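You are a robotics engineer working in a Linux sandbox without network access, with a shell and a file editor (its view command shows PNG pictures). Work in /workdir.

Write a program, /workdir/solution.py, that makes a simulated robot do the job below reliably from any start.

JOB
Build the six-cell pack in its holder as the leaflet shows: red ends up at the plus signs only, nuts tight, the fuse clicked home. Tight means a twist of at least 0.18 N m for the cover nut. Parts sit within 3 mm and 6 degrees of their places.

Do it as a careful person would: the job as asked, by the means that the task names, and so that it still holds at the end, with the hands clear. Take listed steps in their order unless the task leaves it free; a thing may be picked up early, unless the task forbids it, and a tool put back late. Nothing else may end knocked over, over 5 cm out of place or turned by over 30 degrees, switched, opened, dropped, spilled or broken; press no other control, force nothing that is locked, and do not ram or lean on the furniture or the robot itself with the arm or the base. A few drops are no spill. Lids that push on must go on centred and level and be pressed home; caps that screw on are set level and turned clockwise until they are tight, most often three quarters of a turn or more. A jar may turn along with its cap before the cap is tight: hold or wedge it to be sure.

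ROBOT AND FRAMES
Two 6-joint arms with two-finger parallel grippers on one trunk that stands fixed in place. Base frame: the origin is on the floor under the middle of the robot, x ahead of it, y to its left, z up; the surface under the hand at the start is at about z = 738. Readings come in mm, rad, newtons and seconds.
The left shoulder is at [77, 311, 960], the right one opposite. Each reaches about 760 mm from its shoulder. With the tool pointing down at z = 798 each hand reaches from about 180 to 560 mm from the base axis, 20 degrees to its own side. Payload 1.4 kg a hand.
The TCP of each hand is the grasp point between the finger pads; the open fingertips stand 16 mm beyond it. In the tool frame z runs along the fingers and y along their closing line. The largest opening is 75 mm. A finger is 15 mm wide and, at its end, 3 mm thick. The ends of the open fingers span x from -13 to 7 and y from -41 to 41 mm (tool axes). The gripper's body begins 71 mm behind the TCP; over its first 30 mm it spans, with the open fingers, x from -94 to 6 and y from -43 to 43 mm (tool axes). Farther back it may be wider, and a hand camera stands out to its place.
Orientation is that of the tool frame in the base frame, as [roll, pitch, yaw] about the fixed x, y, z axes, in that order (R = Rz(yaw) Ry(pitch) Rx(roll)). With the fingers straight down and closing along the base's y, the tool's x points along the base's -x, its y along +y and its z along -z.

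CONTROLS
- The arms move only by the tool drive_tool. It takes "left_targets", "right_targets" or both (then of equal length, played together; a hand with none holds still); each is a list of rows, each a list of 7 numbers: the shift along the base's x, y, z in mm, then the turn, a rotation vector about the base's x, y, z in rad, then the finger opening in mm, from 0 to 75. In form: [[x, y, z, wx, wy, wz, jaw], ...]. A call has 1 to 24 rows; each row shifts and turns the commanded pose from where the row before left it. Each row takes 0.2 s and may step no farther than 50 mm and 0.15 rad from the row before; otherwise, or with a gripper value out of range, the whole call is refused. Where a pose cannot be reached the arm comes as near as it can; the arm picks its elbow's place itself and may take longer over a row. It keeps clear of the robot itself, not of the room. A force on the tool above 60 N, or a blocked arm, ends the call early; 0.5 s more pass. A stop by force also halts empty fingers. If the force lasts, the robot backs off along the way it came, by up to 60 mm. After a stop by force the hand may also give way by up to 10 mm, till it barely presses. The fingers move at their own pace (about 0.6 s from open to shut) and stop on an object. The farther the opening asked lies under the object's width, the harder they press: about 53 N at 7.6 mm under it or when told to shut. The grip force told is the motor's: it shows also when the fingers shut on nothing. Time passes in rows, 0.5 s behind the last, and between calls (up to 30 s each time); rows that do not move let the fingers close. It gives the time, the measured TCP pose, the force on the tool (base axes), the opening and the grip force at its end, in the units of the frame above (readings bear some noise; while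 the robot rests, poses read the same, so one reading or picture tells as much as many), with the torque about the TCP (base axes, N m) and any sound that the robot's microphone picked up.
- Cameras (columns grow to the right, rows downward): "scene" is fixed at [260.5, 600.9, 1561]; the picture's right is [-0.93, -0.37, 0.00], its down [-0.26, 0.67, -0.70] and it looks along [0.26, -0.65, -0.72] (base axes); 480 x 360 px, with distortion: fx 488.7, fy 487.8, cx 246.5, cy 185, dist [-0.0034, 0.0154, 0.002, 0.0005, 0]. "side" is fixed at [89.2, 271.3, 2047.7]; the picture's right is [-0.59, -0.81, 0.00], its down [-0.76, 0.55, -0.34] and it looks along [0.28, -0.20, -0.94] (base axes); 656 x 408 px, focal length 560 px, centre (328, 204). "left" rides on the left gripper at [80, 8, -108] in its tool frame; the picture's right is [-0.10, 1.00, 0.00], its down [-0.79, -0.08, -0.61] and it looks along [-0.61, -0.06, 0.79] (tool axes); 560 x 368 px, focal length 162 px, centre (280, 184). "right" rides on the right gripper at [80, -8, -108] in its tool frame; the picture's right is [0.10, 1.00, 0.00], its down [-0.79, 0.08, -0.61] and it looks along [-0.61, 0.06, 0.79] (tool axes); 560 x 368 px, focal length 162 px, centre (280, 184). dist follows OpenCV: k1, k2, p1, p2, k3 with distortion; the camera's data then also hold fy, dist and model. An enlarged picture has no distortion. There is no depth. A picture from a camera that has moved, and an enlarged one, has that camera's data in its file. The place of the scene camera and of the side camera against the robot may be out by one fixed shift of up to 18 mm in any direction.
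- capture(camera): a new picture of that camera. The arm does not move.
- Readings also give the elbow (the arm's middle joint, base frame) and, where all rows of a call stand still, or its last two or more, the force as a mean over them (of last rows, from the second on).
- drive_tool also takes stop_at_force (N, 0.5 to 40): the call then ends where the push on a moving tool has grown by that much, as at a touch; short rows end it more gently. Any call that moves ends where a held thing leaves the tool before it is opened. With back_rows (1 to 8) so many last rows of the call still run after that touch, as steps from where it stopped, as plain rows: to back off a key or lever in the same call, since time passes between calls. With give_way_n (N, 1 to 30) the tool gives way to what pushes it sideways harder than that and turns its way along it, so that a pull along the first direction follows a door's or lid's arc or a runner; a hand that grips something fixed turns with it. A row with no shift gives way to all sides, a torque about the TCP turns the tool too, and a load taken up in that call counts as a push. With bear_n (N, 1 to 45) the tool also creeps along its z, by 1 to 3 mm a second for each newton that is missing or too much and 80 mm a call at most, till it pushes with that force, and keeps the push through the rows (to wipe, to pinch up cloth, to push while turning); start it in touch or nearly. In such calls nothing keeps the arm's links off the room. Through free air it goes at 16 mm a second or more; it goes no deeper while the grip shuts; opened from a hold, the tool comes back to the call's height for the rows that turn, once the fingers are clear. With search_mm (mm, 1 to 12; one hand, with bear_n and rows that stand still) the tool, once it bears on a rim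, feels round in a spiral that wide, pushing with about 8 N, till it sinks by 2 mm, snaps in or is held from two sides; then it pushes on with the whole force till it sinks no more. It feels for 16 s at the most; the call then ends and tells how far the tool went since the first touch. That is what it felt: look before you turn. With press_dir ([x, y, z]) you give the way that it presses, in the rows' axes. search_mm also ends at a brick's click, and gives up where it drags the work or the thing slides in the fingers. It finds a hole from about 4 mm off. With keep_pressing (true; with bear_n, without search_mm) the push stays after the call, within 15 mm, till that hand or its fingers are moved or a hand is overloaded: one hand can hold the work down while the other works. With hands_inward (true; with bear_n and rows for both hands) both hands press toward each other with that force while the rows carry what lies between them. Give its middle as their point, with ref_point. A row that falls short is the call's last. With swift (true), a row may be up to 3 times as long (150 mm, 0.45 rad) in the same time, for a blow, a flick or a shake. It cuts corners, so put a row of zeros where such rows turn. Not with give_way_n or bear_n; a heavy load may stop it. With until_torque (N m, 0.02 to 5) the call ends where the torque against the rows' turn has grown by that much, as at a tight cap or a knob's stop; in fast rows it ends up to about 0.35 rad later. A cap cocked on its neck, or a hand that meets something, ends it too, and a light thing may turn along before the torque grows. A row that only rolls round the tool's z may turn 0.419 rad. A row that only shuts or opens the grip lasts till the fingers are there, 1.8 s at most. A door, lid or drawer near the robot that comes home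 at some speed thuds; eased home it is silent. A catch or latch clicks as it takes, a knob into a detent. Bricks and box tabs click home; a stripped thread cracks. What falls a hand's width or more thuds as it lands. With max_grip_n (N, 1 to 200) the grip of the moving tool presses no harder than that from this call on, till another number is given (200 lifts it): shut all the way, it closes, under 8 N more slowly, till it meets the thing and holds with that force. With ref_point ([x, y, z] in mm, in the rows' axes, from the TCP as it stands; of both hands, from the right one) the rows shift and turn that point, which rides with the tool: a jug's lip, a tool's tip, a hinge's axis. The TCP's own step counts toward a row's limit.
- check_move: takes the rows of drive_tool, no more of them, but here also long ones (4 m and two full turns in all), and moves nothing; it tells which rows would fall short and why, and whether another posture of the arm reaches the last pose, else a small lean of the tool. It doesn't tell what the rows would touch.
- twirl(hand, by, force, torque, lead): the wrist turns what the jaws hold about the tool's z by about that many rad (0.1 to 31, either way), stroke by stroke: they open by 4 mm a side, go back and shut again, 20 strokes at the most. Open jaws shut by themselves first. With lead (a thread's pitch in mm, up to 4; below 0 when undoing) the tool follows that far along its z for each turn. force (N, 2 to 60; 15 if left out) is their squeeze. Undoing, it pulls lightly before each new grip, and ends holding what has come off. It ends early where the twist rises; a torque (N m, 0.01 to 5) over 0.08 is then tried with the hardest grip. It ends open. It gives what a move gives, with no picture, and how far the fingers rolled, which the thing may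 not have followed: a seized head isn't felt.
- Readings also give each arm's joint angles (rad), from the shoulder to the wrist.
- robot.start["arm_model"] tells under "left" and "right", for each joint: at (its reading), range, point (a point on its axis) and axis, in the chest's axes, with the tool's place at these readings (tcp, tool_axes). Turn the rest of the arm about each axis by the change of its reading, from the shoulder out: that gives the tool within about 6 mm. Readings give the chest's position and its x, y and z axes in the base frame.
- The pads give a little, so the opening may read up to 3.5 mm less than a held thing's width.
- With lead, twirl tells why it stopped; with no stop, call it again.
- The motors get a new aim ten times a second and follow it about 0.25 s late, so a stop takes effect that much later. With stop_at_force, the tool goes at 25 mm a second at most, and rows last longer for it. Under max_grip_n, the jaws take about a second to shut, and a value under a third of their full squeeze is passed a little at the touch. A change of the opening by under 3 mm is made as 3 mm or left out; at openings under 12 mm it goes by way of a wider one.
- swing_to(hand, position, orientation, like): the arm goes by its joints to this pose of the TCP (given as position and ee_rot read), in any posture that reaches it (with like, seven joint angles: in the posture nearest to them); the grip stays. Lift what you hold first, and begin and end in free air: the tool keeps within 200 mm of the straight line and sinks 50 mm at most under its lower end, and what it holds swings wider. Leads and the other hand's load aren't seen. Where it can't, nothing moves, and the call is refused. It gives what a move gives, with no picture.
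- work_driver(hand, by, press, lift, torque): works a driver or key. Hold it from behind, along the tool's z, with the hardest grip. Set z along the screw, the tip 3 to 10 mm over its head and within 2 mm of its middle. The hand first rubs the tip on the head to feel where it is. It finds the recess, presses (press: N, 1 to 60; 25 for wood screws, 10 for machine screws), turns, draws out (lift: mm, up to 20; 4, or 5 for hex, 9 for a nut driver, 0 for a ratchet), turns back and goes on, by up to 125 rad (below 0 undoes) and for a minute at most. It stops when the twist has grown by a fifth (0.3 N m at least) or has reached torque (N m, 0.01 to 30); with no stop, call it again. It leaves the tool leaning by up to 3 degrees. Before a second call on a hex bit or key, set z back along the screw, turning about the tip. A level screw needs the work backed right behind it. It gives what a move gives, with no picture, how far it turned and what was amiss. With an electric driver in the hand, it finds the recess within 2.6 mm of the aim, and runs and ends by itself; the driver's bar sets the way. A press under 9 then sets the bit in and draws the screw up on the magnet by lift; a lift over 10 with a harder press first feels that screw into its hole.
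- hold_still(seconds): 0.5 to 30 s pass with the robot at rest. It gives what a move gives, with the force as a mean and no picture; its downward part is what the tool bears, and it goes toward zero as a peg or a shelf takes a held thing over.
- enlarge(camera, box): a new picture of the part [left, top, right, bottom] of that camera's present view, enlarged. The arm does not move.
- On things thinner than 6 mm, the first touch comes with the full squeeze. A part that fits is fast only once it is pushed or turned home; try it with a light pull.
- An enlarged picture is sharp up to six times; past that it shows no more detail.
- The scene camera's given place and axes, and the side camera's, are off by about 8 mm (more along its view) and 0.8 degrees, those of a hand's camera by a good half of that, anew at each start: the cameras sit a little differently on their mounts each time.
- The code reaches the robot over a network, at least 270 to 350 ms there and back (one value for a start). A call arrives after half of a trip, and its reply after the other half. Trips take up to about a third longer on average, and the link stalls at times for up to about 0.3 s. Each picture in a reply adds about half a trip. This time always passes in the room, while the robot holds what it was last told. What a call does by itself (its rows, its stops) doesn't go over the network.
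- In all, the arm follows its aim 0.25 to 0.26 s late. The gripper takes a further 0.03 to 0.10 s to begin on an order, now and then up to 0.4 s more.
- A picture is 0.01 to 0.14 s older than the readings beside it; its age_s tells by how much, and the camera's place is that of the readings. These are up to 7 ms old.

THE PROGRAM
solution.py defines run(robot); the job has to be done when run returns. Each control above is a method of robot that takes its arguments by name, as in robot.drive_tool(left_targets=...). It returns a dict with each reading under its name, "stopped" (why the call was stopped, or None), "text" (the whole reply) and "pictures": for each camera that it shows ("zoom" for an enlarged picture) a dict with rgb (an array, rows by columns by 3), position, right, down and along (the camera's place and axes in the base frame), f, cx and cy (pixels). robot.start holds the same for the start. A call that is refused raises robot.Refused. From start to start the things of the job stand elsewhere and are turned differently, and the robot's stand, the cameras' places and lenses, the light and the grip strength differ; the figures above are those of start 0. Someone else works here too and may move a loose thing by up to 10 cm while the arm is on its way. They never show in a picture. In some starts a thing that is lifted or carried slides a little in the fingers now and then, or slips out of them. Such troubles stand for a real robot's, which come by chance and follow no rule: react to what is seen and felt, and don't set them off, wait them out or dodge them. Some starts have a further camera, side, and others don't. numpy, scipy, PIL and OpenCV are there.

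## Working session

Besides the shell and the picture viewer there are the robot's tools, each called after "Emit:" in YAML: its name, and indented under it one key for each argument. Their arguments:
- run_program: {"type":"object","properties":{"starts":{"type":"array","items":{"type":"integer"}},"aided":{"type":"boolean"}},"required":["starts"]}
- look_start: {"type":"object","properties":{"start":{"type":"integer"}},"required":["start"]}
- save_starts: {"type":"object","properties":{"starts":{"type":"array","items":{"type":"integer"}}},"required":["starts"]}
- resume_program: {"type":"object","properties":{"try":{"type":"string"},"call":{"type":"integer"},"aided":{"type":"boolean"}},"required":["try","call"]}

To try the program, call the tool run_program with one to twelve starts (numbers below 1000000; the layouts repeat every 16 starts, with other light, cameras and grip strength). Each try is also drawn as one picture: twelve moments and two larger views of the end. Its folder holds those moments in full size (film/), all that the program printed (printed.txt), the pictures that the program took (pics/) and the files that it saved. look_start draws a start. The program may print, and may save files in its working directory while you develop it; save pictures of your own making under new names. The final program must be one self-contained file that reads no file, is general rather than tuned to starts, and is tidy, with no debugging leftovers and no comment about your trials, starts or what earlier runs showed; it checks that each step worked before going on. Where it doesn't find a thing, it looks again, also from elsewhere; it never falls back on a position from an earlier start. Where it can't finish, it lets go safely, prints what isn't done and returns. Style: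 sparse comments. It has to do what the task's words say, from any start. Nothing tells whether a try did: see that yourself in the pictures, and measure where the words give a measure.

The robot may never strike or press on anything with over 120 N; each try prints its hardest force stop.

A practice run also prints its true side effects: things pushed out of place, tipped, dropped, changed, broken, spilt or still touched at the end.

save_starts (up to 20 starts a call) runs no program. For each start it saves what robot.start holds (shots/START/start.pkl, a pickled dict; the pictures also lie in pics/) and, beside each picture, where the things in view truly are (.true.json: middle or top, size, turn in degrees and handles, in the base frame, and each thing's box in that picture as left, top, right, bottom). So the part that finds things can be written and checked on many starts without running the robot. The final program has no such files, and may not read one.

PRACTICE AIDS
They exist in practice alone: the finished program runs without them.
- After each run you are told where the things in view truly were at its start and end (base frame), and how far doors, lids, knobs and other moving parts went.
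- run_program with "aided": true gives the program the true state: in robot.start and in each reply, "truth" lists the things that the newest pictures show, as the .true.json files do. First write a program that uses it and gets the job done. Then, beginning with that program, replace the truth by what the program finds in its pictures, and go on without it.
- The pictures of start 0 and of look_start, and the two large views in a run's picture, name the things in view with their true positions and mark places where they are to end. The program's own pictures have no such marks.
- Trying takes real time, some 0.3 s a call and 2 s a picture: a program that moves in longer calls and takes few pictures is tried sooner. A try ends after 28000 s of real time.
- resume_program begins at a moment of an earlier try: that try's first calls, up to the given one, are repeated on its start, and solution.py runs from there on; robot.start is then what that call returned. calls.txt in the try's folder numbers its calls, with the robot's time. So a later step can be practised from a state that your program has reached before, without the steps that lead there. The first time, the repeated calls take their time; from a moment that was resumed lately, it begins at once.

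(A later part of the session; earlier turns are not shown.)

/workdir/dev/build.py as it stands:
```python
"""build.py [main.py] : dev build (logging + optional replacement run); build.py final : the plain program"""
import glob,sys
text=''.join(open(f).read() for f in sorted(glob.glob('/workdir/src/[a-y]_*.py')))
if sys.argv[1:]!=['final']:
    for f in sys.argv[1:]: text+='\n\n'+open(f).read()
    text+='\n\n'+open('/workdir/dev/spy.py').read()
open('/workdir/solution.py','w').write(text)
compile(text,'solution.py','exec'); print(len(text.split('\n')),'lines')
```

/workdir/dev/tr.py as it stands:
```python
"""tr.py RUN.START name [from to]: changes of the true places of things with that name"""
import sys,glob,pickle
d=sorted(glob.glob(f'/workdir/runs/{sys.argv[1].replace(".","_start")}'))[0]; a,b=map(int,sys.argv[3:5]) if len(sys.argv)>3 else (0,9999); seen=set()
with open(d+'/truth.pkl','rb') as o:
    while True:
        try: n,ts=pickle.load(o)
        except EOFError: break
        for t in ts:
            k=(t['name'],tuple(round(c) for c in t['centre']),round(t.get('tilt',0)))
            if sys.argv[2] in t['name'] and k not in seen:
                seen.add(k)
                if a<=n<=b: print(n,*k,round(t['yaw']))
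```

```bash
cd /workdir && python dev/lg.py 057.241 117 127 -v | cut -c1-190 | head -60; cat src/f_scene.py; python dev/tr.py 057.241 fuse 100 160 | head -20; python dev/tr.py 057.244 cover 0 100 | head
```

```text
== 057_start241
#118 l cross<park n12 [250 400 950] y10 t-0 miss[-0.9 -0.7 0.9] F[1 0 1] M[0.01 0 0.02] w75.0/0 
#119 r cross<travel n24 [354 56.2 816.1] y-62 t-23 miss[4.9 5 3] F[-1 -1 1] M[-0.05 0 0.02] w48.7/0 
 @120 sight<pick FUSE s0.88 n163 [345.2 72.3 750.4] [91.1 -4.4 26.4] moved[-3.1 -0.1 -0.6] 0.0s
 @120 sight<pick FUSE s0.93 n151 [345.1 72.4 751.1] [85.6 -5.6 26.5] moved[-3.2 -0.1 0.1] 0.1s
#121 r pick<fetch n3 [349.8 56.4 787] y-64 t-21 miss[5.6 3.9 3] F[-1 0 2] M[-0.04 0.07 0.05] w48.7/0 
#122 r trim<pick n1 [349.8 56.4 787] y-64 t-21 miss[-1.8 -1.2 -3.7] F[-3 -2 0] M[0.01 -0.06 0.03] w48.7/0 
#123 r trim<pick n1 [349.8 56.4 787] y-64 t-21 miss[-2 -0.8 -2] F[-1 -1 0] M[0 -0.01 0.03] w48.7/0 
#124 r trim<pick n1 [349.8 56.4 787] y-64 t-21 miss[0.5 -0.3 -0.4] F[-1 0 0] M[-0.02 -0.01 -0.02] w48.7/0 
 @125 sight<pick FUSE s0.00 n0 [345.1 72.4 751.1] [85.6 -5.6 26.5] moved[0 0 0] 0.0s
 @125 sight<pick FUSE s0.00 n0 [345.4 72.5 751.1] [85.6 -5.6 22.5] moved[0.3 0.1 0] 0.0s
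>> fuse: the fuse is not as it was seen
#127 r cross<park n30 [250 -400 950] y-10 t-0 miss[1.1 -0.6 2.5] F[1 1 1] M[-0.01 0 0.01] w48.7/0 


# ------------------------------------------------------------ finding things

AREA = np.array([(190, -520), (735, 520)])
STOCK = {CELL_RACK: 1, CONTACT_BOARD: 1, PLUS: 3, MINUS: 3, PACK_COVER: 1, FUSE_RACK: 1, PLUG_FUSE: 1, COVER_NUT: 2}
CUES = {"warm": (4.5, 0, -4.5), "red": (2.2, -1.5, -0.7), "cool": (-5, 5, 0), "blue": (-11, 0, 11),
        "dark": (-1.6, -1.6, -1.6), "light": (1.1, 1.1, 1.1)}
LEANS = rad([(0, 0, 0), (22, 0, 0), (-22, 0, 0), (0, 22, 0), (0, -22, 0)])
ARM_DOUBT = spread(7, 0.7)
OTHER_WAY_UP = {PLUS: MINUS, MINUS: PLUS}


def on_table(T, shift, height, lean, turn, fallen):
    """Covariance of the pose of a thing that rests on something."""
    return spread((shift, shift, height + 6 * fallen), (lean + 8 * fallen, lean + 8 * fallen, turn), T, flat(T[:3, 3]))


def clash(thing, other):
    """Whether two things would take up the same room. The blocks have holes for things to stand in."""
    if {thing.kind, other.kind} & {CELL_RACK, FUSE_RACK}:
        return other.kind.hull.distance(apply(inv(other.T), [thing.middle]), 1) < 0
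    return thing.kind.hull.gap(thing.T, other.kind.hull, other.T) < -8 or norm(thing.middle - other.middle) < 10


class Scene:
    """What lies where. The pack's parts are in built, the holder and the case first; all else is loose."""

    def __init__(self):
        self.built, self.loose, self.table = [], [], 738.0

    def rest(self, *things):
        return [t for t in self.built + self.loose if t not in things]

    def scenery(self, view, middle, *things, skew=np.eye(4)):
        """The other bodies that may hide a place, or lie behind it."""
        near = [t for t in self.rest(*things) if norm(t.middle - middle) < 120 + t.kind.hull.radius]
        return [(fingers(view.arm.width), view.tool, 1.5), *((t.kind.shape, skew @ t.T, 0.0) for t in near)]

    def patches(self, view, cue, fallen):
        """(pixel, radius in mm, height of what it lies on) for each unexplained patch of this colour."""
        mask = (view.shades @ np.float32(CUES[cue]) > 1).astype(np.uint8)
        for shape, T in [(fingers(view.arm.width), view.tool), *((t.kind.shape, t.T) for t in self.rest())]:
            for solid in shape:
                corners = apply(T, solid.corners)
                unlike = fallen and (tone(solid.paint) - tone(PAINT["table"])) @ CUES[cue] < 0.8
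                if apply(inv(view.T), corners)[:, 2].min() > 10 and not unlike:
                    outline = cv2.convexHull(np.int32(view.project(corners).round()))
                    cv2.polylines(cv2.fillConvexPoly(mask, outline, 0), [outline], True, 0, 7)
        _, _, stats, middles = cv2.connectedComponentsWithStats(cv2.morphologyEx(mask, cv2.MORPH_OPEN, np.ones((3, 3))))
        found, eye = [], view.T[:3, 3]
        for uv, area in zip(middles[1:], stats[1:, 4]):
            place, ray = view.on_level(uv, self.table + 15), view.rays([uv])
            if (place[:2] > AREA[0] - 40).all() and (place[:2] < AREA[1] + 40).all():
                behind = [eye[2] + ray[0, 2] * cast(t.kind.shape, t.T, eye, ray)[0][0] for t in self.rest() if fallen]
                radius = np.sqrt(area / np.pi) * apply(inv(view.T), place)[2] / view.f[0]
                found += [(uv, radius, ground) for ground in {self.table, max([self.table, *behind])}]
        return sorted(found, key=lambda patch: -patch[1])

    def tell_apart(self, views, thing):
        """Turns a thing end for end where the colours say so. True if it did."""
        if thing.kind in OTHER_WAY_UP:
            twin = Thing(OTHER_WAY_UP[thing.kind], thing.T)
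        elif len(thing.kind.turns) == 1:
            twin = Thing(thing.kind, thing.T @ flat((0, 0, 0), np.pi))
        else:
            return False
        own, other = (sum(agreement(view, t.kind.shape, t.T, self.scenery(view, t.middle, thing)) for view in views)
                      for t in (thing, twin))
        if other > own:
            thing.kind, thing.T = twin.kind, twin.T
        return other > own

    def proof(self, views, thing):
        """How well the views bear a thing out, 0 to 1. Its pose is taken from the one that shows it best."""
        kind, seen = thing.kind, []
        for view in views:
            others = self.scenery(view, thing.middle, thing)
            fit = locate(view, kind.shape, [thing.T], on_table(thing.T, 6, 2, 0.5, 1, thing.fallen), 10, others, 2)
            seen.append((fit.count * (0.3 + 0.7 * agreement(view, kind.shape, fit.T, others)), fit))
        count, best = max(seen, key=FIRST)
        thing.T = best.T
        outside = (thing.middle[:2] != np.clip(thing.middle[:2], *AREA)).any()
        if count < 20 or outside or any(clash(thing, t) for t in self.rest(thing)):
            return 0.0
        return sum(map(FIRST, seen)) / sum(fit.expected for _, fit in seen)

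    def trials(self, views, view, kind, fallen, uv, radius, ground):
        """(how sure, thing) for each face on which a thing that shows as this patch may rest."""
        size = kind.hull.radius
        leans = LEANS if fallen and not kind.small else LEANS[:1]
        for face in kind.faces[:None if fallen else 2] if 0.12 * size < radius < 1.4 * size else ():
            middle = apply(face, kind.hull.middle)
            at = view.on_level(uv, ground + middle[2])
            period = 360 / len(kind.turns) if abs(face[2, 2]) > 0.9 else 360
            guesses = [flat(at, yaw) @ pose(R=rot(lean)) @ pose(-middle) @ face
                       for yaw in rad(np.arange(0, period, 10 if size > 50 else 15)) for lean in leans]
            height, lean = {PACK: (20, 4), PLUG_FUSE: (4, 15)}.get(kind, (2, 0.5))
            cov, others = on_table(face, size, height, lean, 8 if period > 15 else 0.1, fallen), self.scenery(view, at)
            fit = locate(view, kind.shape, guesses, cov, 3 + 0.6 * size, others, 2 + len(guesses) // 8)
            if fit.score > 0.35:
                thing = Thing(kind, refine([view], kind.shape, fit.T, cov, others, (5, 2.5)).T, fallen)
                self.tell_apart(views, thing)
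                sure, sunk = self.proof(views, thing), max(0, self.table - 4 - thing.corners[:, 2].min())
                yield sure - (face is not kind.faces[0]) * 1.8 / size - 0.02 * sunk * fallen, thing

    def search(self, views, kind, level, fallen=False):
        """Gives the things of this kind that the views show and that are not yet known."""
        for cue, view in itertools.product(kind.cues[1:] if fallen else kind.cues[:1], views):
            tried = []
            while fresh := [p for p in self.patches(view, cue, fallen) if all(norm(p[0] - uv) > 2 for uv in tried)]:
                for uv, group in itertools.groupby(fresh, lambda patch: tuple(patch[0])):
                    tried.append(uv)
                    trials = (trial for patch in group for trial in self.trials(views, view, kind, fallen, *patch))
                    sure, thing = max(trials, key=FIRST, default=(0, None))
                    if sure > level:
                        yield thing
                        break

    def lacking(self, kind):
        kinds = {kind, OTHER_WAY_UP.get(kind, kind)}
        return max(0, sum(map(STOCK.get, kinds)) - sum(t.kind in kinds for t in self.rest()))

    def search_rack(self, views, rack):
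        for T in sorted((rack.T @ pose((36 * i - 90, 0, 6)) for i in range(6)), key=lambda T: T[0, 3]):
            if self.lacking(PLUS) and all(norm(t.T[:3, 3] - T[:3, 3]) > 15 for t in self.rest(rack)):
                cells = [Thing(kind, T) for kind in (PLUS, MINUS)]
                sure, cell = max(((self.proof(views, cell), cell) for cell in cells), key=FIRST)
                if sure > 0.5 and norm(cell.T[:3, 3] - T[:3, 3]) < 12:
                    self.loose.append(cell)

    def take_stock(self, views, level, fallen=False):
        for kind in STOCK:
            for thing in itertools.islice(self.search(views, kind, level, fallen), self.lacking(kind)):
                self.loose.append(thing)
            for rack in [t for t in self.loose if t.kind is kind is CELL_RACK]:
                self.search_rack(views, rack)
        for cell in self.loose:
            if cell.kind in OTHER_WAY_UP and not cell.upright and sum(t.kind is cell.kind for t in self.rest()) > 3:
                cell.kind, cell.T = OTHER_WAY_UP[cell.kind], cell.T @ pose(EZ * CELL_H, rot(EY * np.pi))

    def anchor(self, view, skew, cov, afresh, extra=(), doubted=None):
        """Where the view shows the pack, as a shift from where it is known to be, and the covariance at the case.

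        The case has play in the holder, and the cover on the case, so their places are brought up to date.
        """
        def find(thing, play, slack):
            unsure = carried(cov, thing.T, case.T) + play
            others = [*self.scenery(view, thing.middle, thing, skew=skew), *extra]
            return locate(view, thing.kind.shape, [skew @ thing.T], unsure, slack, others, 1 + slack // 5), unsure

        holder, case = self.built[:2]
        bodies = [holder, case, *(t for t in self.built if t.kind is PACK_COVER and t is not doubted)]
        if afresh:
            fit, thing = max(((find(t, 0, 18)[0], t) for t in bodies),
                             key=lambda found: found[0].count * found[0].score)
            skew = fit.T @ inv(thing.T)
        for thing in bodies:
            play = spread((0.6, 0.6, 0.05), (0.05, 0.05, 0.5)) * {holder: 0, case: 1}.get(thing, 0.3)
            fit, unsure = find(thing, play, 3)
            if fit.good:
                moved = thing.T @ twist(play @ np.linalg.solve(unsure, untwist(inv(skew @ thing.T) @ fit.T)))
                move = flat((*moved[:2, 3], thing.T[2, 3]), heading(moved[:3, 0])) @ inv(thing.T)
                for above in self.built[1:] if thing is case else [thing]:
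                    above.T = move @ above.T
                skew, cov = fit.T @ inv(thing.T), carried(fit.cov(unsure), case.T, thing.T)
        return skew, cov
121 plug-in fuse (417, 42, 749) 90 26
158 plug-in fuse (422, 46, 750) 90 25
159 plug-in fuse (419, 40, 770) 89 25
160 plug-in fuse (419, 40, 771) 89 25
1 pack cover (630, 134, 770) 0 37
1 cover nut (480, -53, 743) 0 -138
1 cover nut (520, -144, 743) 0 17
45 pack cover (653, 92, 770) 0 40
46 pack cover (670, 62, 770) 0 42
47 pack cover (675, 54, 770) 0 41
99 pack cover (675, 53, 770) 0 41
100 pack cover (668, 56, 792) 2 41
```

```bash
cd /workdir && cp -r src src_057 && cat exp/e20.py && sed -i 's/^MOST=.*/MOST=900/' exp/e20.py && python dev/build.py exp/e20.py
```

```text
LEAFLET=[LEAFLET[7],LEAFLET[10]]; MOST=420
1918 lines
```

Emit:
run_program:
  starts: [1005,285,301,317,275,291]
  aided: true

```text
start 1005: the program ran to its end; ended at 399 s after 241 calls; force stops 0; side effects: none; picture: runs/058_start1005/film.png
truly, at the start (base frame, mm): round cell middle [388.0, 366.0, 771.0], turned 166.0 degrees; round cell middle [457.0, 349.0, 771.0], turned 166.0 degrees; round cell middle [331.0, 167.0, 765.0], turned -85.0 degrees; round cell middle [527.0, 331.0, 771.0], turned 166.0 degrees; round cell middle [539.0, 232.0, 765.0], turned 9.0 degrees; round cell middle [562.0, 323.0, 771.0], turned 166.0 degrees; contact board middle [469.0, -233.0, 734.0], turned 30.0 degrees; pack cover middle [631.0, 66.0, 764.0], turned 117.0 degrees; cover nut middle [479.0, -97.0, 736.0], turned 63.0 degrees; cover nut middle [610.0, -145.0, 736.0], turned -160.0 degrees; plug-in fuse middle [451.0, 86.0, 741.0], turned 50.0 degrees; cell block middle [475.0, 344.0, 743.0], turned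 -14.0 degrees; fuse block middle [424.0, 200.0, 739.0], turned -85.0 degrees
truly, at the end (base frame, mm): round cell middle [388.0, 366.0, 771.0], turned 166.0 degrees; round cell middle [457.0, 349.0, 771.0], turned 166.0 degrees; round cell middle [331.0, 167.0, 765.0], turned -85.0 degrees; round cell middle [527.0, 331.0, 771.0], turned 166.0 degrees; round cell middle [539.0, 232.0, 765.0], turned 9.0 degrees; round cell middle [562.0, 323.0, 771.0], turned 166.0 degrees; contact board middle [469.0, -233.0, 734.0], turned 30.0 degrees; pack cover middle [516.0, 84.0, 803.0], turned 95.0 degrees; cover nut middle [479.0, -97.0, 736.0], turned 63.0 degrees; cover nut middle [610.0, -145.0, 736.0], turned -160.0 degrees; plug-in fuse middle [516.0, 84.0, 841.0], turned -85.0 degrees; cell block middle [475.0, 344.0, 743.0], turned -14.0 degrees; fuse block middle [424.0, 200.0, 739.0], turned -85.0 degrees
fuse: the fingers missed the fuse
The pack is built.

start 285: the program ran to its end; ended at 276 s after 167 calls; force stops 0; side effects: none; picture: runs/058_start285/film.png
truly, at the start (base frame, mm): round cell middle [388.0, 366.0, 771.0], turned 166.0 degrees; round cell middle [457.0, 349.0, 771.0], turned 166.0 degrees; round cell middle [331.0, 167.0, 765.0], turned -85.0 degrees; round cell middle [527.0, 331.0, 771.0], turned 166.0 degrees; round cell middle [539.0, 232.0, 765.0], turned 9.0 degrees; round cell middle [562.0, 323.0, 771.0], turned 166.0 degrees; contact board middle [469.0, -233.0, 734.0], turned 30.0 degrees; pack cover middle [631.0, 66.0, 764.0], turned 117.0 degrees; cover nut middle [479.0, -97.0, 736.0], turned 63.0 degrees; cover nut middle [610.0, -145.0, 736.0], turned -160.0 degrees; plug-in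 fuse middle [451.0, 86.0, 741.0], turned 50.0 degrees; cell case middle [515.0, 78.0, 787.0], turned -85.0 degrees; cell block middle [475.0, 344.0, 743.0], turned -14.0 degrees; fuse block middle [424.0, 200.0, 739.0], turned -85.0 degrees
truly, at the end (base frame, mm): round cell middle [388.0, 366.0, 771.0], turned 166.0 degrees; round cell middle [457.0, 349.0, 771.0], turned 166.0 degrees; round cell middle [331.0, 167.0, 765.0], turned -85.0 degrees; round cell middle [527.0, 331.0, 771.0], turned 166.0 degrees; round cell middle [539.0, 232.0, 765.0], turned 9.0 degrees; round cell middle [562.0, 323.0, 771.0], turned 166.0 degrees; contact board middle [469.0, -233.0, 734.0], turned 30.0 degrees; pack cover middle [516.0, 82.0, 803.0], turned 95.0 degrees; cover nut middle [479.0, -97.0, 736.0], turned 63.0 degrees; cover nut middle [610.0, -145.0, 736.0], turned -160.0 degrees; plug-in fuse middle [516.0, 82.0, 841.0], turned 96.0 degrees; cell block middle [475.0, 344.0, 743.0], turned -14.0 degrees; fuse block middle [424.0, 200.0, 739.0], turned -85.0 degrees
The pack is built.

start 301: the program ran to its end; ended at 322 s after 208 calls; force stops 0; side effects: none; picture: runs/058_start301/film.png
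truly, at the start (base frame, mm): round cell middle [388.0, 366.0, 771.0], turned 166.0 degrees; round cell middle [457.0, 349.0, 771.0], turned 166.0 degrees; round cell middle [331.0, 167.0, 765.0], turned -85.0 degrees; round cell middle [527.0, 331.0, 771.0], turned 166.0 degrees; round cell middle [539.0, 232.0, 765.0], turned 9.0 degrees; round cell middle [562.0, 323.0, 771.0], turned 166.0 degrees; contact board middle [469.0, -233.0, 734.0], turned 30.0 degrees; pack cover middle [631.0, 66.0, 764.0], turned 117.0 degrees; cover nut middle [479.0, -97.0, 736.0], turned 63.0 degrees; cover nut middle [610.0, -145.0, 736.0], turned -160.0 degrees; plug-in fuse middle [451.0, 86.0, 741.0], turned 50.0 degrees; cell block middle [475.0, 344.0, 743.0], turned -14.0 degrees
truly, at the end (base frame, mm): round cell middle [388.0, 366.0, 771.0], turned 166.0 degrees; round cell middle [457.0, 349.0, 771.0], turned 166.0 degrees; round cell middle [331.0, 167.0, 765.0], turned -85.0 degrees; round cell middle [527.0, 331.0, 771.0], turned 166.0 degrees; round cell middle [539.0, 232.0, 765.0], turned 9.0 degrees; round cell middle [562.0, 323.0, 771.0], turned 166.0 degrees; contact board middle [469.0, -233.0, 734.0], turned 30.0 degrees; pack cover middle [516.0, 84.0, 803.0], turned 95.0 degrees; cover nut middle [479.0, -97.0, 736.0], turned 63.0 degrees; cover nut middle [610.0, -145.0, 736.0], turned -160.0 degrees; plug-in fuse middle [516.0, 83.0, 841.0], turned 95.0 degrees; cell block middle [475.0, 344.0, 743.0], turned -14.0 degrees; fuse block middle [424.0, 200.0, 739.0], turned -85.0 degrees
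The pack is built.

start 317: the program ran to its end; ended at 324 s after 205 calls; force stops 0; side effects: none; picture: runs/058_start317/film.png
truly, at the start (base frame, mm): round cell middle [387.0, 366.0, 771.0], turned 166.0 degrees; round cell middle [457.0, 349.0, 771.0], turned 166.0 degrees; round cell middle [331.0, 167.0, 765.0], turned -85.0 degrees; round cell middle [527.0, 332.0, 771.0], turned 166.0 degrees; round cell middle [539.0, 232.0, 765.0], turned 9.0 degrees; round cell middle [562.0, 323.0, 771.0], turned 166.0 degrees; contact board middle [469.0, -232.0, 734.0], turned 30.0 degrees; pack cover middle [631.0, 66.0, 764.0], turned 117.0 degrees; cover nut middle [479.0, -96.0, 736.0], turned 63.0 degrees; cover nut middle [610.0, -144.0, 736.0], turned -160.0 degrees; plug-in fuse middle [451.0, 87.0, 741.0], turned 50.0 degrees; cell block middle [475.0, 344.0, 743.0], turned -14.0 degrees
truly, at the end (base frame, mm): round cell middle [387.0, 366.0, 771.0], turned 166.0 degrees; round cell middle [457.0, 349.0, 771.0], turned 166.0 degrees; round cell middle [331.0, 167.0, 765.0], turned -85.0 degrees; round cell middle [527.0, 332.0, 771.0], turned 166.0 degrees; round cell middle [539.0, 232.0, 765.0], turned 9.0 degrees; round cell middle [562.0, 323.0, 771.0], turned 166.0 degrees; contact board middle [469.0, -232.0, 734.0], turned 30.0 degrees; pack cover middle [515.0, 83.0, 803.0], turned 95.0 degrees; cover nut middle [479.0, -96.0, 736.0], turned 63.0 degrees; cover nut middle [610.0, -144.0, 736.0], turned -160.0 degrees; plug-in fuse middle [515.0, 84.0, 841.0], turned 95.0 degrees; cell block middle [475.0, 344.0, 743.0], turned -14.0 degrees; fuse block middle [424.0, 200.0, 739.0], turned -85.0 degrees
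The pack is built.

start 275: the program ran to its end; ended at 406 s after 233 calls; force stops 0; side effects: none; picture: runs/058_start275/film.png
truly, at the start (base frame, mm): round cell middle [414.0, 415.0, 765.0], turned -156.0 degrees; round cell middle [523.0, 264.0, 771.0], turned -180.0 degrees; round cell middle [367.0, 138.0, 765.0], turned 40.0 degrees; round cell middle [595.0, 264.0, 771.0], turned -180.0 degrees; round cell middle [632.0, 341.0, 765.0], turned -129.0 degrees; round cell middle [631.0, 264.0, 771.0], turned -180.0 degrees; contact board middle [315.0, -6.0, 734.0], turned -129.0 degrees; pack cover middle [457.0, -262.0, 763.0], turned 76.0 degrees; cover nut middle [446.0, -33.0, 736.0], turned 126.0 degrees; cover nut middle [481.0, -87.0, 736.0], turned 141.0 degrees; plug-in fuse middle [512.0, 192.0, 739.0], turned -29.0 degrees; fuse block middle [482.0, 190.0, 739.0], turned -96.0 degrees; cell block middle [541.0, 264.0, 743.0], turned 0.0 degrees; cell case middle [529.0, 59.0, 787.0], turned -92.0 degrees
truly, at the end (base frame, mm): round cell middle [414.0, 415.0, 765.0], turned -156.0 degrees; round cell middle [523.0, 264.0, 771.0], turned -180.0 degrees; round cell middle [367.0, 138.0, 765.0], turned 40.0 degrees; round cell middle [595.0, 264.0, 771.0], turned -180.0 degrees; round cell middle [632.0, 341.0, 765.0], turned -129.0 degrees; round cell middle [631.0, 264.0, 771.0], turned -180.0 degrees; contact board middle [315.0, -6.0, 734.0], turned -129.0 degrees; pack cover middle [528.0, 63.0, 803.0], turned 88.0 degrees; cover nut middle [446.0, -33.0, 736.0], turned 126.0 degrees; cover nut middle [481.0, -87.0, 736.0], turned 141.0 degrees; plug-in fuse middle [528.0, 63.0, 841.0], turned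 88.0 degrees; fuse block middle [481.0, 191.0, 739.0], turned -96.0 degrees; cell block middle [541.0, 264.0, 743.0], turned 0.0 degrees
fuse: the fuse is not as it was seen
fuse: the fuse is not as it was seen
The pack is built.

start 291: the program ran to its end; ended at 574 s after 421 calls; force stops 0; side effects: cp fuse is still touched; picture: runs/058_start291/film.png
truly, at the start (base frame, mm): round cell middle [414.0, 415.0, 765.0], turned -156.0 degrees; round cell middle [523.0, 264.0, 771.0], turned -180.0 degrees; round cell middle [367.0, 138.0, 765.0], turned 40.0 degrees; round cell middle [595.0, 264.0, 771.0], turned -180.0 degrees; round cell middle [632.0, 341.0, 765.0], turned -129.0 degrees; round cell middle [631.0, 264.0, 771.0], turned -180.0 degrees; contact board middle [315.0, -6.0, 734.0], turned -129.0 degrees; pack cover middle [457.0, -262.0, 763.0], turned 76.0 degrees; cover nut middle [446.0, -33.0, 736.0], turned 126.0 degrees; cover nut middle [481.0, -87.0, 736.0], turned 141.0 degrees; plug-in fuse middle [512.0, 192.0, 739.0], turned -29.0 degrees; fuse block middle [482.0, 190.0, 739.0], turned -96.0 degrees; cell block middle [541.0, 264.0, 743.0], turned 0.0 degrees; cell case middle [529.0, 59.0, 787.0], turned -92.0 degrees
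truly, at the end (base frame, mm): round cell middle [414.0, 415.0, 765.0], turned -156.0 degrees; round cell middle [523.0, 264.0, 771.0], turned -180.0 degrees; round cell middle [367.0, 138.0, 765.0], turned 40.0 degrees; round cell middle [595.0, 264.0, 771.0], turned -180.0 degrees; round cell middle [632.0, 341.0, 765.0], turned -129.0 degrees; round cell middle [631.0, 264.0, 771.0], turned -180.0 degrees; contact board middle [315.0, -6.0, 734.0], turned -129.0 degrees; pack cover middle [529.0, 63.0, 803.0], turned 87.0 degrees; cover nut middle [446.0, -33.0, 736.0], turned 126.0 degrees; cover nut middle [481.0, -87.0, 736.0], turned 141.0 degrees; plug-in fuse middle [527.0, 63.0, 846.0], turned 87.0 degrees; cell case middle [529.0, 59.0, 787.0], turned -92.0 degrees; fuse block middle [475.0, 185.0, 739.0], turned -99.0 degrees; leaflet middle [721.0, -59.0, 863.0], turned -96.0 degrees; cell block middle [541.0, 264.0, 743.0], turned 0.0 degrees
seat).corners]), 8))
          ~~~~~~~~^^^^^^^^^^^^^^^^^^^^^^^^^^^^^^^^^^^^^^^^^^^^^^^^^^^^^^^^^^^^^^^^^^^^^^^^^^^^^^^^^^^^
  File "solution.py", line 700, in look
    return self.zoom(np.r_[corner, corner + size])
           ~~~~~~~~~^^^^^^^^^^^^^^^^^^^^^^^^^^^^^^
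  File "solution.py", line 703, in zoom
    reply = self.robot.enlarge(camera=self.hand, box=np.rint(frame).astype(int).tolist())
  File "solution.py", line 1842, in call
    if _n[1]>globals().get('MOST',1400): raise _Abort('dev abort')
                                         ^^^^^^^^^^^^^^^^^^^^^^^^^
<run_path>._Abort: dev abort
```

```bash
cd /workdir && sed -i 's/MOST=420/MOST=900/' exp/e20.py; python dev/lg.py 058 | cut -c1-200; python dev/tr.py 058.291 fuse 0 430 | head -70
```

```text
== 058_start1005
 |0@42 l1.4 |1@106 via l0.9
   122 >> fuse: the fingers missed the fuse
 via- via l0.9 r1.3
   NOTE 232 heard: snap
   241 >> The pack is built.
 calls 241 real 456.46 cpu 43.51
== 058_start275
 |0@42 r2.1 |1@96 via l0.5
   103 >> fuse: the fuse is not as it was seen
 via l0.0 via r1.6
   150 >> fuse: the fuse is not as it was seen
 l1.5
   NOTE 224 heard: snap
   233 >> The pack is built.
 calls 233 real 441.75 cpu 39.91
== 058_start285
 |0@42 l1.4 |1@97 via r0.9 r1.6
   NOTE 158 heard: snap
   167 >> The pack is built.
 calls 167 real 318.39 cpu 26.53
== 058_start291
 |0@42 r2.1 |1@96 via l0.3 l1.6
   NOTE 189 stopped in row 5 (left hand): the arm was blocked; the commanded pose is now the measured one
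   NOTE 252 stopped in row 5 (left hand): the arm was blocked; the commanded pose is now the measured one
   NOTE 356 stopped in row 5 (left hand): the arm was blocked; the commanded pose is now the measured one
   NOTE 419 stopped in row 5 (left hand): the arm was blocked; the commanded pose is now the measured one
 Traceback (most recent call last): calls 421 real 977.54 cpu 39.52
== 058_start301
 |0@42 l1.4 |1@100 via r1.1 r1.6
   NOTE 201 heard: snap
   208 >> The pack is built.
 calls 208 real 399.09 cpu 32.43
== 058_start317
 |0@42 l1.4 |1@100 via l0.8 r1.6
   NOTE 198 heard: snap
   205 >> The pack is built.
 calls 205 real 396.8 cpu 32.67
1 plug-in fuse (512, 192, 739) 84 -29
1 fuse block (482, 190, 739) 0 -96
104 plug-in fuse (513, 191, 739) 84 -29
104 fuse block (483, 190, 739) 0 -96
105 plug-in fuse (514, 191, 739) 84 -28
105 fuse block (484, 189, 739) 0 -96
107 fuse block (483, 189, 739) 0 -96
109 plug-in fuse (521, 192, 738) 90 -3
109 fuse block (482, 183, 739) 0 -99
110 plug-in fuse (511, 195, 764) 90 -3
110 fuse block (475, 185, 739) 0 -99
112 plug-in fuse (379, -68, 777) 92 -58
114 plug-in fuse (380, -69, 738) 92 -59
115 plug-in fuse (382, -71, 739) 92 -59
116 plug-in fuse (385, -71, 739) 92 -59
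117 plug-in fuse (385, -70, 739) 92 -58
118 plug-in fuse (389, -74, 738) 92 -59
119 plug-in fuse (388, -74, 735) 90 -57
133 plug-in fuse (387, -73, 735) 90 -57
134 plug-in fuse (386, -73, 756) 90 -57
136 plug-in fuse (491, -13, 884) 52 34
137 plug-in fuse (529, 59, 865) 2 87
145 plug-in fuse (530, 63, 857) 4 86
148 plug-in fuse (529, 64, 853) 4 86
151 plug-in fuse (529, 64, 852) 4 85
154 plug-in fuse (527, 65, 850) 4 84
157 plug-in fuse (531, 64, 850) 5 85
158 plug-in fuse (532, 64, 851) 6 85
159 plug-in fuse (530, 64, 850) 5 84
160 plug-in fuse (529, 63, 849) 5 84
163 plug-in fuse (528, 63, 849) 5 85
164 plug-in fuse (528, 63, 848) 5 85
165 plug-in fuse (530, 63, 850) 5 85
166 plug-in fuse (531, 63, 850) 5 85
174 plug-in fuse (529, 63, 848) 5 85
177 plug-in fuse (530, 63, 849) 5 85
189 plug-in fuse (529, 60, 851) 7 85
190 plug-in fuse (528, 59, 851) 7 84
193 plug-in fuse (526, 59, 854) 6 84
199 plug-in fuse (531, 63, 855) 4 89
202 plug-in fuse (530, 62, 852) 3 89
205 plug-in fuse (530, 60, 853) 3 88
208 plug-in fuse (529, 61, 854) 4 87
211 plug-in fuse (530, 62, 851) 4 86
217 plug-in fuse (530, 63, 851) 5 84
220 plug-in fuse (532, 62, 851) 6 85
221 plug-in fuse (533, 62, 851) 6 85
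222 plug-in fuse (533, 62, 850) 6 85
223 plug-in fuse (530, 62, 849) 6 85
224 plug-in fuse (529, 62, 849) 6 85
225 plug-in fuse (529, 62, 848) 6 85
228 plug-in fuse (531, 63, 850) 6 85
231 plug-in fuse (531, 62, 850) 6 85
232 plug-in fuse (532, 62, 850) 6 85
235 plug-in fuse (529, 62, 849) 5 85
236 plug-in fuse (529, 62, 848) 5 85
244 plug-in fuse (532, 63, 850) 6 85
245 plug-in fuse (532, 63, 850) 5 85
246 plug-in fuse (531, 63, 849) 5 85
247 plug-in fuse (529, 63, 849) 6 85
252 plug-in fuse (529, 59, 851) 7 85
253 plug-in fuse (528, 58, 851) 7 85
262 plug-in fuse (527, 59, 852) 4 83
265 plug-in fuse (532, 62, 855) 5 84
268 plug-in fuse (532, 62, 855) 6 84
269 plug-in fuse (533, 62, 855) 6 84
271 plug-in fuse (531, 63, 852) 6 84
274 plug-in fuse (531, 63, 852) 7 83
277 plug-in fuse (530, 62, 851) 7 82
280 plug-in fuse (530, 62, 852) 7 82
```

```bash
cd /workdir && python dev/lg.py 058.291 120 200 -v | grep -v anchor | cut -c1-170 | head -130
```

```text
== 058_start291
#120 l let_go<set_down n4 [379.4 -51.1 787.3] y-59 t45 miss[-1.4 0.9 -3.3] F[1 0 -1] M[-0.02 0.03 0] w42.8/0 
PICK fuse left ease 1.63 w29 sw0 x0 from [375.7 -68.2 749.6] y-150 t-20 to [518.8 70.8 853.8] y-1 t70
#122 l cross<travel n33 [375.7 -68.2 799.6] y-150 t-20 miss[0.1 -0.6 2.3] F[0 -2 1] M[0.04 0.07 0.01] w49.0/0 
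 @123 sight<pick FUSE s0.84 n160 [397.1 -70.9 737.6] [90.8 0.1 -55.8] moved[7.1 -10.9 1.4] 0.0s
 @123 sight<pick FUSE s0.41 n81 [392.7 -64.3 737.7] [91.1 -0 -55.9] moved[2.7 -4.3 1.5] 0.0s
#124 l pick<fetch n4 [383.3 -80.2 770.8] y-146 t-21 miss[-0.6 -1.1 1.3] F[-3 10 2] M[0.02 0.02 -0.05] w49.0/0 
#125 l trim<pick n1 [383.3 -80.2 770.8] y-146 t-21 miss[0.8 -0.5 1.4] F[0 0 0] M[0 -0.02 -0.01] w49.0/0 
#126 l trim<pick n1 [383.3 -80.2 770.8] y-146 t-21 miss[-0.6 0.6 -1.2] F[0 -2 1] M[0.02 0.01 0] w49.0/0 
 @127 sight<pick FUSE s0.86 n172 [397.1 -71.1 737] [90.6 0.1 -55.8] moved[-0 -0.2 -0.6] 0.0s
 @127 sight<pick FUSE s0.87 n175 [397.2 -71.1 737.1] [90.7 -0.6 -55.6] moved[0 -0.2 -0.5] 0.1s
#128 l pick<fetch n3 [383.3 -80.4 750.3] y-146 t-21 miss[-0.6 0.6 2.4] F[3 -8 0] M[0.09 0.11 -0.01] w49.0/0 
#129 l trim<pick n1 [383.3 -80.4 750.3] y-146 t-21 miss[-0.3 1.4 1.9] F[-1 -1 2] M[0.07 0 0.05] w49.0/0 
#130 l trim<pick n1 [383.3 -80.4 750.3] y-146 t-21 miss[-0.2 1.4 1.8] F[-2 2 4] M[0.06 0.05 0.01] w49.0/0 
#131 l trim<pick n1 [383.3 -80.4 750.3] y-146 t-21 miss[-0.4 1.2 1.9] F[0 -3 4] M[0.08 0.11 0.03] w49.0/0 
#132 l pick<fetch n1 [383.3 -80.4 747.3] y-146 t-21 miss[-0.3 1.3 4.6] F[-1 0 4] M[0.05 0.11 0.03] w49.0/1 
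#133 l pick<fetch grip 0 F[-2 -1 4] M[0.07 0.13 0.02] w28.1/58
#134 l pick<fetch n5 [383.3 -80.4 787.3] y-146 t-21 miss[-0.9 1.4 -12.9] F[0 0 -1] M[-0.03 -0.05 -0.02] w28.1/58 
 @135 sight_held<pick FUSE s0.90 n148 [396 -68.9 758.9] [90.1 0.2 -55.7] moved[1 2.1 1.5] 0.0s
 @135 sight_held<pick FUSE s0.93 n164 [396.3 -68.7 760.6] [92.3 0.5 -55.9] moved[4.6 4.5 8.7] 0.1s
#137 l cross<travel n42 [518.7 70.7 882.3] y-1 t70 miss[-0.8 -2.6 -3.7] F[-3 2 3] M[0.06 0.05 -0.09] w28.1/58 
#139 r cross<watchers n25 [568.8 -58.4 932.9] y70 t45 miss[1.9 -2.1 0.3] F[-2 -1 -1] M[-0.01 0.03 0.02] w74.9/0 
 @140 sight_held<insert FUSE s0.76 n129 [533.4 68.8 862.3] [-0.2 -0.3 88.2] moved[-0.3 -0 -0.2] 0.0s
 @140 sight_held<insert FUSE s0.90 n159 [532.8 68.9 862.1] [2.9 -0.3 88.5] moved[-7.2 0.2 -3.8] 0.1s
 @142 read<__init__ FUSE s0.80 n67 [531.6 70.2 859.1] [2.5 -0.9 90.2] moved[2.2 1.4 0.5] 0.0s
 @144 read<__init__ FUSE s0.87 n156 [533 68.9 862.2] [3.2 -0.3 88] moved[0.3 -0 0.1] 0.0s
 GAUGE [4.3 -0 121.2] [-2.5 -0.3 0.6] hold [12.7 0 18.3] [-106.8 -0.9 90]
#145 l feed<insert n4 [517 72.7 869.8] y-2 t72 miss[1 1.1 0.2] F[-1 0 2] M[0.04 0.07 0.01] w28.1/58 
 @146 read<feed FUSE s0.66 n46 [531.7 72.3 852.1] [-1.4 0.5 90.4] moved[-0.9 -0 0] 0.0s
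 @147 read<feed FUSE s0.90 n163 [533.2 73.2 854.1] [0.4 -0.6 87.4] moved[-0.2 0 -0] 0.0s
 GAUGE [0.3 0.4 113.3] [0.5 -0.5 -0] hold [12.8 0.1 18.1] [-106.9 -0.7 90]
#148 l feed<insert n1 [516.6 73.1 866.5] y-2 t72 miss[0.4 1.4 -1.2] F[-2 1 3] M[-0.04 -0.02 0.03] w28.1/58 
 @149 read<feed FUSE s0.65 n53 [531.8 71.2 848.2] [-0.8 0.4 91.1] moved[0.9 0.2 0.6] 0.0s
 @150 read<feed FUSE s0.87 n159 [532.8 74 849.6] [1.5 -0.6 86.9] moved[0.8 -0.1 0.2] 0.0s
 GAUGE [-0.4 0.3 108.7] [0.3 -0.8 1.3] hold [12.3 -0 18.9] [-106.2 -1.3 89.8]
#151 l feed<insert n2 [516.2 73 865.9] y-3 t71 miss[1.7 1.7 -0.8] F[1 0 1] M[0 0.04 0.02] w28.1/58 
 @152 read<feed FUSE s0.62 n50 [532.6 71.3 848] [-0.2 -0.4 91] moved[-0.3 0.1 0.2] 0.0s
 @153 read<feed FUSE s0.85 n142 [534.2 73.9 849.3] [1.9 -1.7 85.9] moved[0.5 -0.1 0.1] 0.0s
 GAUGE [-0.7 1.2 108.5] [-0.2 0.1 1] hold [12.1 -0.1 19.3] [-106 -1.2 90.2]
#154 l feed<insert n2 [514.8 72.9 865.3] y-4 t72 miss[0.8 2.5 -3.1] F[-1 -1 1] M[0.05 0.04 0.02] w28.1/58 {'load': -1.2}
 @155 read<feed FUSE s0.66 n48 [530.5 71.5 845.6] [0.9 -0.1 91.2] moved[-0 0.2 0.9] 0.0s
 @156 read<feed FUSE s0.87 n127 [532.1 74.1 846.3] [2.2 -1.7 85.1] moved[0.1 -0 0] 0.0s
 GAUGE [-1.5 -0.6 105.7] [-1.3 0 1] hold [12 -0.1 19.4] [-106 -1 90.1]
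#157 l plug<engage n3 [514.8 72.9 853.4] y-4 t72 miss[3.6 0.8 8.1] F[-3 2 5] M[0.05 0.05 0.02] w28.1/58 {'load': -1.2}
#158 l bear<plug n5 [514.8 72.9 853.4] y-4 t72 miss[4.1 0.9 8] F[-2 1 5] M[-0.02 0 -0.08] w28.1/58 {'load': -2.0}
#159 l bear<plug n5 [514.8 72.9 853.4] y-4 t72 miss[2.4 0.6 5.9] F[-2 0 7] M[0.1 -0.04 -0.02] w28.1/58 {'load': -5.0}
#160 l bear<plug n5 [514.8 72.9 853.4] y-4 t72 miss[0.9 0.4 4.4] F[-4 2 11] M[-0.09 -0.07 0.01] w28.1/58 {'load': -8.0}
#161 l bear<plug n5 [514.8 72.9 853.4] y-4 t72 miss[-0.6 0.1 2.1] F[-4 0 12] M[-0.09 -0.19 0.11] w28.1/58 {'load': -11.0}
#162 l bear<plug n5 [514.8 72.9 853.4] y-4 t72 miss[-1 -0.4 0.7] F[-6 2 16] M[-0.07 -0.18 0.13] w28.1/58 {'load': -14.0}
#163 l bear<plug n5 [514.8 72.9 853.4] y-4 t72 miss[-3 -0.3 -1.7] F[-4 1 17] M[-0.03 -0.18 0.19] w28.1/58 {'load': -17.0}
#164 l bear<plug n5 [514.8 72.9 853.4] y-4 t72 miss[-4.6 0.2 -6.3] F[-5 0 20] M[-0.15 -0.32 0.23] w28.1/57 {'load': -20.0}
#165 l bear<plug n8 [514.8 72.9 853.4] y-4 t72 miss[3.6 1.4 8.6] F[-1 -1 -2] M[-0.05 -0.04 -0.01] w28.1/58 
 @166 read<engage FUSE s0.59 n44 [533.4 70.9 845.4] [0.3 0.1 91.2] moved[-0.7 -0.4 -0.1] 0.0s
 @167 read<engage FUSE s0.86 n121 [535.7 73 846.4] [0.5 -1 85.5] moved[0.2 -0 0.1] 0.0s
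 GAUGE [-0.8 1 105] [-0.3 -0.8 1] hold [11.9 -0.1 19.5] [-105.8 -0.9 90.1]
#168 l plug<engage n1 [514.8 72.9 854.1] y-4 t72 miss[3.7 1.3 7.7] F[-2 1 1] M[-0.01 0.03 0.04] w28.1/57 
#169 l bear<plug n5 [514.8 72.9 854.1] y-4 t72 miss[3.4 1 6.7] F[-2 1 5] M[0.01 0.06 -0.02] w28.1/58 {'load': -2.0}
#170 l bear<plug n5 [514.8 72.9 854.1] y-4 t72 miss[1.4 0.7 5] F[-4 2 6] M[-0.05 -0.01 -0.01] w28.1/58 {'load': -5.0}
#171 l bear<plug n5 [514.8 72.9 854.1] y-4 t72 miss[0.6 -0.2 3.6] F[-4 0 11] M[-0.07 -0.02 0] w28.1/58 {'load': -8.0}
#172 l bear<plug n5 [514.8 72.9 854.1] y-4 t72 miss[-0.5 -0.2 1.3] F[-4 0 14] M[-0.09 -0.07 0.11] w28.1/58 {'load': -11.0}
#173 l bear<plug n5 [514.8 72.9 854.1] y-4 t72 miss[-1.3 -0.3 0.1] F[-3 0 14] M[-0.04 -0.21 0.21] w28.1/57 {'load': -14.0}
#174 l bear<plug n5 [514.8 72.9 854.1] y-4 t72 miss[-2.7 -0.2 -2.1] F[-5 1 19] M[-0.18 -0.28 0.23] w28.1/57 {'load': -17.0}
#175 l bear<plug n5 [514.8 72.9 854.1] y-4 t72 miss[-4.1 0.1 -5] F[-4 -1 19] M[-0.19 -0.3 0.23] w28.1/58 {'load': -20.0}
#176 l bear<plug n5 [514.8 72.9 854.1] y-4 t72 miss[-5.5 0.1 -9.7] F[-3 -1 21] M[-0.19 -0.36 0.29] w28.1/58 {'load': -23.0}
#177 l bear<plug n8 [514.8 72.9 854.1] y-4 t72 miss[3.5 1.5 7.4] F[-2 0 0] M[0.03 0.05 0.07] w28.1/58 
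 @178 read<engage FUSE s0.63 n45 [532.7 71.5 844.7] [0.5 0.8 91.2] moved[-0.8 0.2 1] 0.0s
 @179 read<engage FUSE s0.84 n119 [535.1 73.2 845.9] [0.7 -0.8 85.4] moved[0.1 -0 0] 0.0s
 GAUGE [-0.7 0.4 105.3] [-0.3 -1.4 0.8] hold [11.8 -0.1 19.6] [-105.7 -0.9 90.2]
#180 l plug<engage n1 [514.8 72.9 853.1] y-4 t72 miss[3.2 1.3 7.9] F[-2 0 2] M[-0.05 -0.03 0.03] w28.1/58 
#181 l bear<plug n5 [514.8 72.9 853.1] y-4 t72 miss[3.9 1 7.2] F[-2 0 4] M[0 0.01 0.02] w28.1/58 {'load': -2.0}
#182 l bear<plug n5 [514.8 72.9 853.1] y-4 t72 miss[2.5 0.7 5.8] F[-4 0 10] M[0.02 0 0.04] w28.1/58 {'load': -5.0}
#183 l bear<plug n5 [514.8 72.9 853.1] y-4 t72 miss[0.9 0.1 4.4] F[-4 1 10] M[-0.03 -0.04 0.09] w28.1/58 {'load': -8.0}
#184 l bear<plug n5 [514.8 72.9 853.1] y-4 t72 miss[-0.3 -0.1 1.9] F[-4 -1 14] M[-0.02 -0.1 0.22] w28.1/58 {'load': -11.0}
#185 l bear<plug n5 [514.8 72.9 853.1] y-4 t72 miss[-1.1 -0.3 1] F[-4 -2 16] M[-0.07 -0.22 0.26] w28.1/59 {'load': -14.0}
#186 l bear<plug n5 [514.8 72.9 853.1] y-4 t72 miss[-2.1 -0.8 -0.6] F[-7 1 19] M[-0.17 -0.25 0.19] w28.1/58 {'load': -17.0}
#187 l bear<plug n5 [514.8 72.9 853.1] y-4 t72 miss[-4.4 0.3 -6.4] F[-6 1 20] M[-0.23 -0.34 0.24] w28.1/58 {'load': -20.0}
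#188 l bear<plug n5 [514.8 72.9 853.1] y-4 t72 miss[-5.4 0.3 -8.9] F[-4 -1 21] M[-0.21 -0.36 0.35] w28.1/58 {'load': -23.0}
 NOTE 189 stopped in row 5 (left hand): the arm was blocked; the commanded pose is now the measured one
#189 l bear<plug n5 [514.8 72.9 853.1] y-4 t72 miss[0.7 -3.5 8.2] F[-7 5 9] M[-0.16 -0.33 -0.07] w28.1/58 
#190 l bear<plug n8 [515.4 69.4 861.3] y-4 t75 miss[0.2 -0.1 1.4] F[1 0 0] M[0.03 0.01 0.02] w28.1/58 
 @191 read<engage FUSE s0.45 n41 [531.8 65.2 847.3] [-1.4 2.9 89.8] moved[0.4 -0.1 0.4] 0.0s
 @191 read<engage FUSE s0.69 n73 [531.7 64.7 847.5] [-3.7 3.2 87.3] moved[0.2 -0.6 0.6] 0.0s
 @192 read<engage FUSE s0.85 n135 [532.8 67.1 848.3] [-1.5 1.5 85.2] moved[-0.3 -0 0.1] 0.0s
 GAUGE [3.8 -0.5 107.8] [2.4 -2.6 -2] hold [11.8 -0.2 19.3] [-105.8 -1 90]
#193 l insert<step n3 [515.4 69.4 871.5] y-4 t75 miss[-1.8 0.1 -5.7] F[0 0 -2] M[-0.04 -0.03 0] w28.1/58 
 @194 sight_held<insert FUSE s0.93 n161 [529.8 67.8 850.5] [-0.4 0.8 85] moved[-0.6 0 -0.2] 0.0s
 @194 sight_held<insert FUSE s0.97 n175 [527.4 68 850] [-0.6 -0.5 77.9] moved[-8.8 0.6 -5] 0.1s
 @196 read<__init__ FUSE s0.66 n72 [528.9 66.5 848.7] [-3.7 2.5 84.3] moved[1.4 -1.4 1.3] 0.0s
 @198 read<__init__ FUSE s0.91 n167 [529.5 67.8 850.4] [-0.6 0.9 85.6] moved[-0.3 0.1 -0.1] 0.0s
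 GAUGE [4.2 -3 110] [2.8 -1.2 -5.1] hold [12.4 -0.2 18.5] [-105.9 -0.3 90]
#199 l feed<insert n8 [518 71.2 865.1] y1 t72 miss[0.9 -0 2.9] F[0 1 1] M[0 -0.02 0] w28.1/58 
 @200 read<feed FUSE s0.73 n60 [533.9 69.4 850.6] [-1.3 1.1 90.4] moved[0.2 0.2 -0] 0.0s
```

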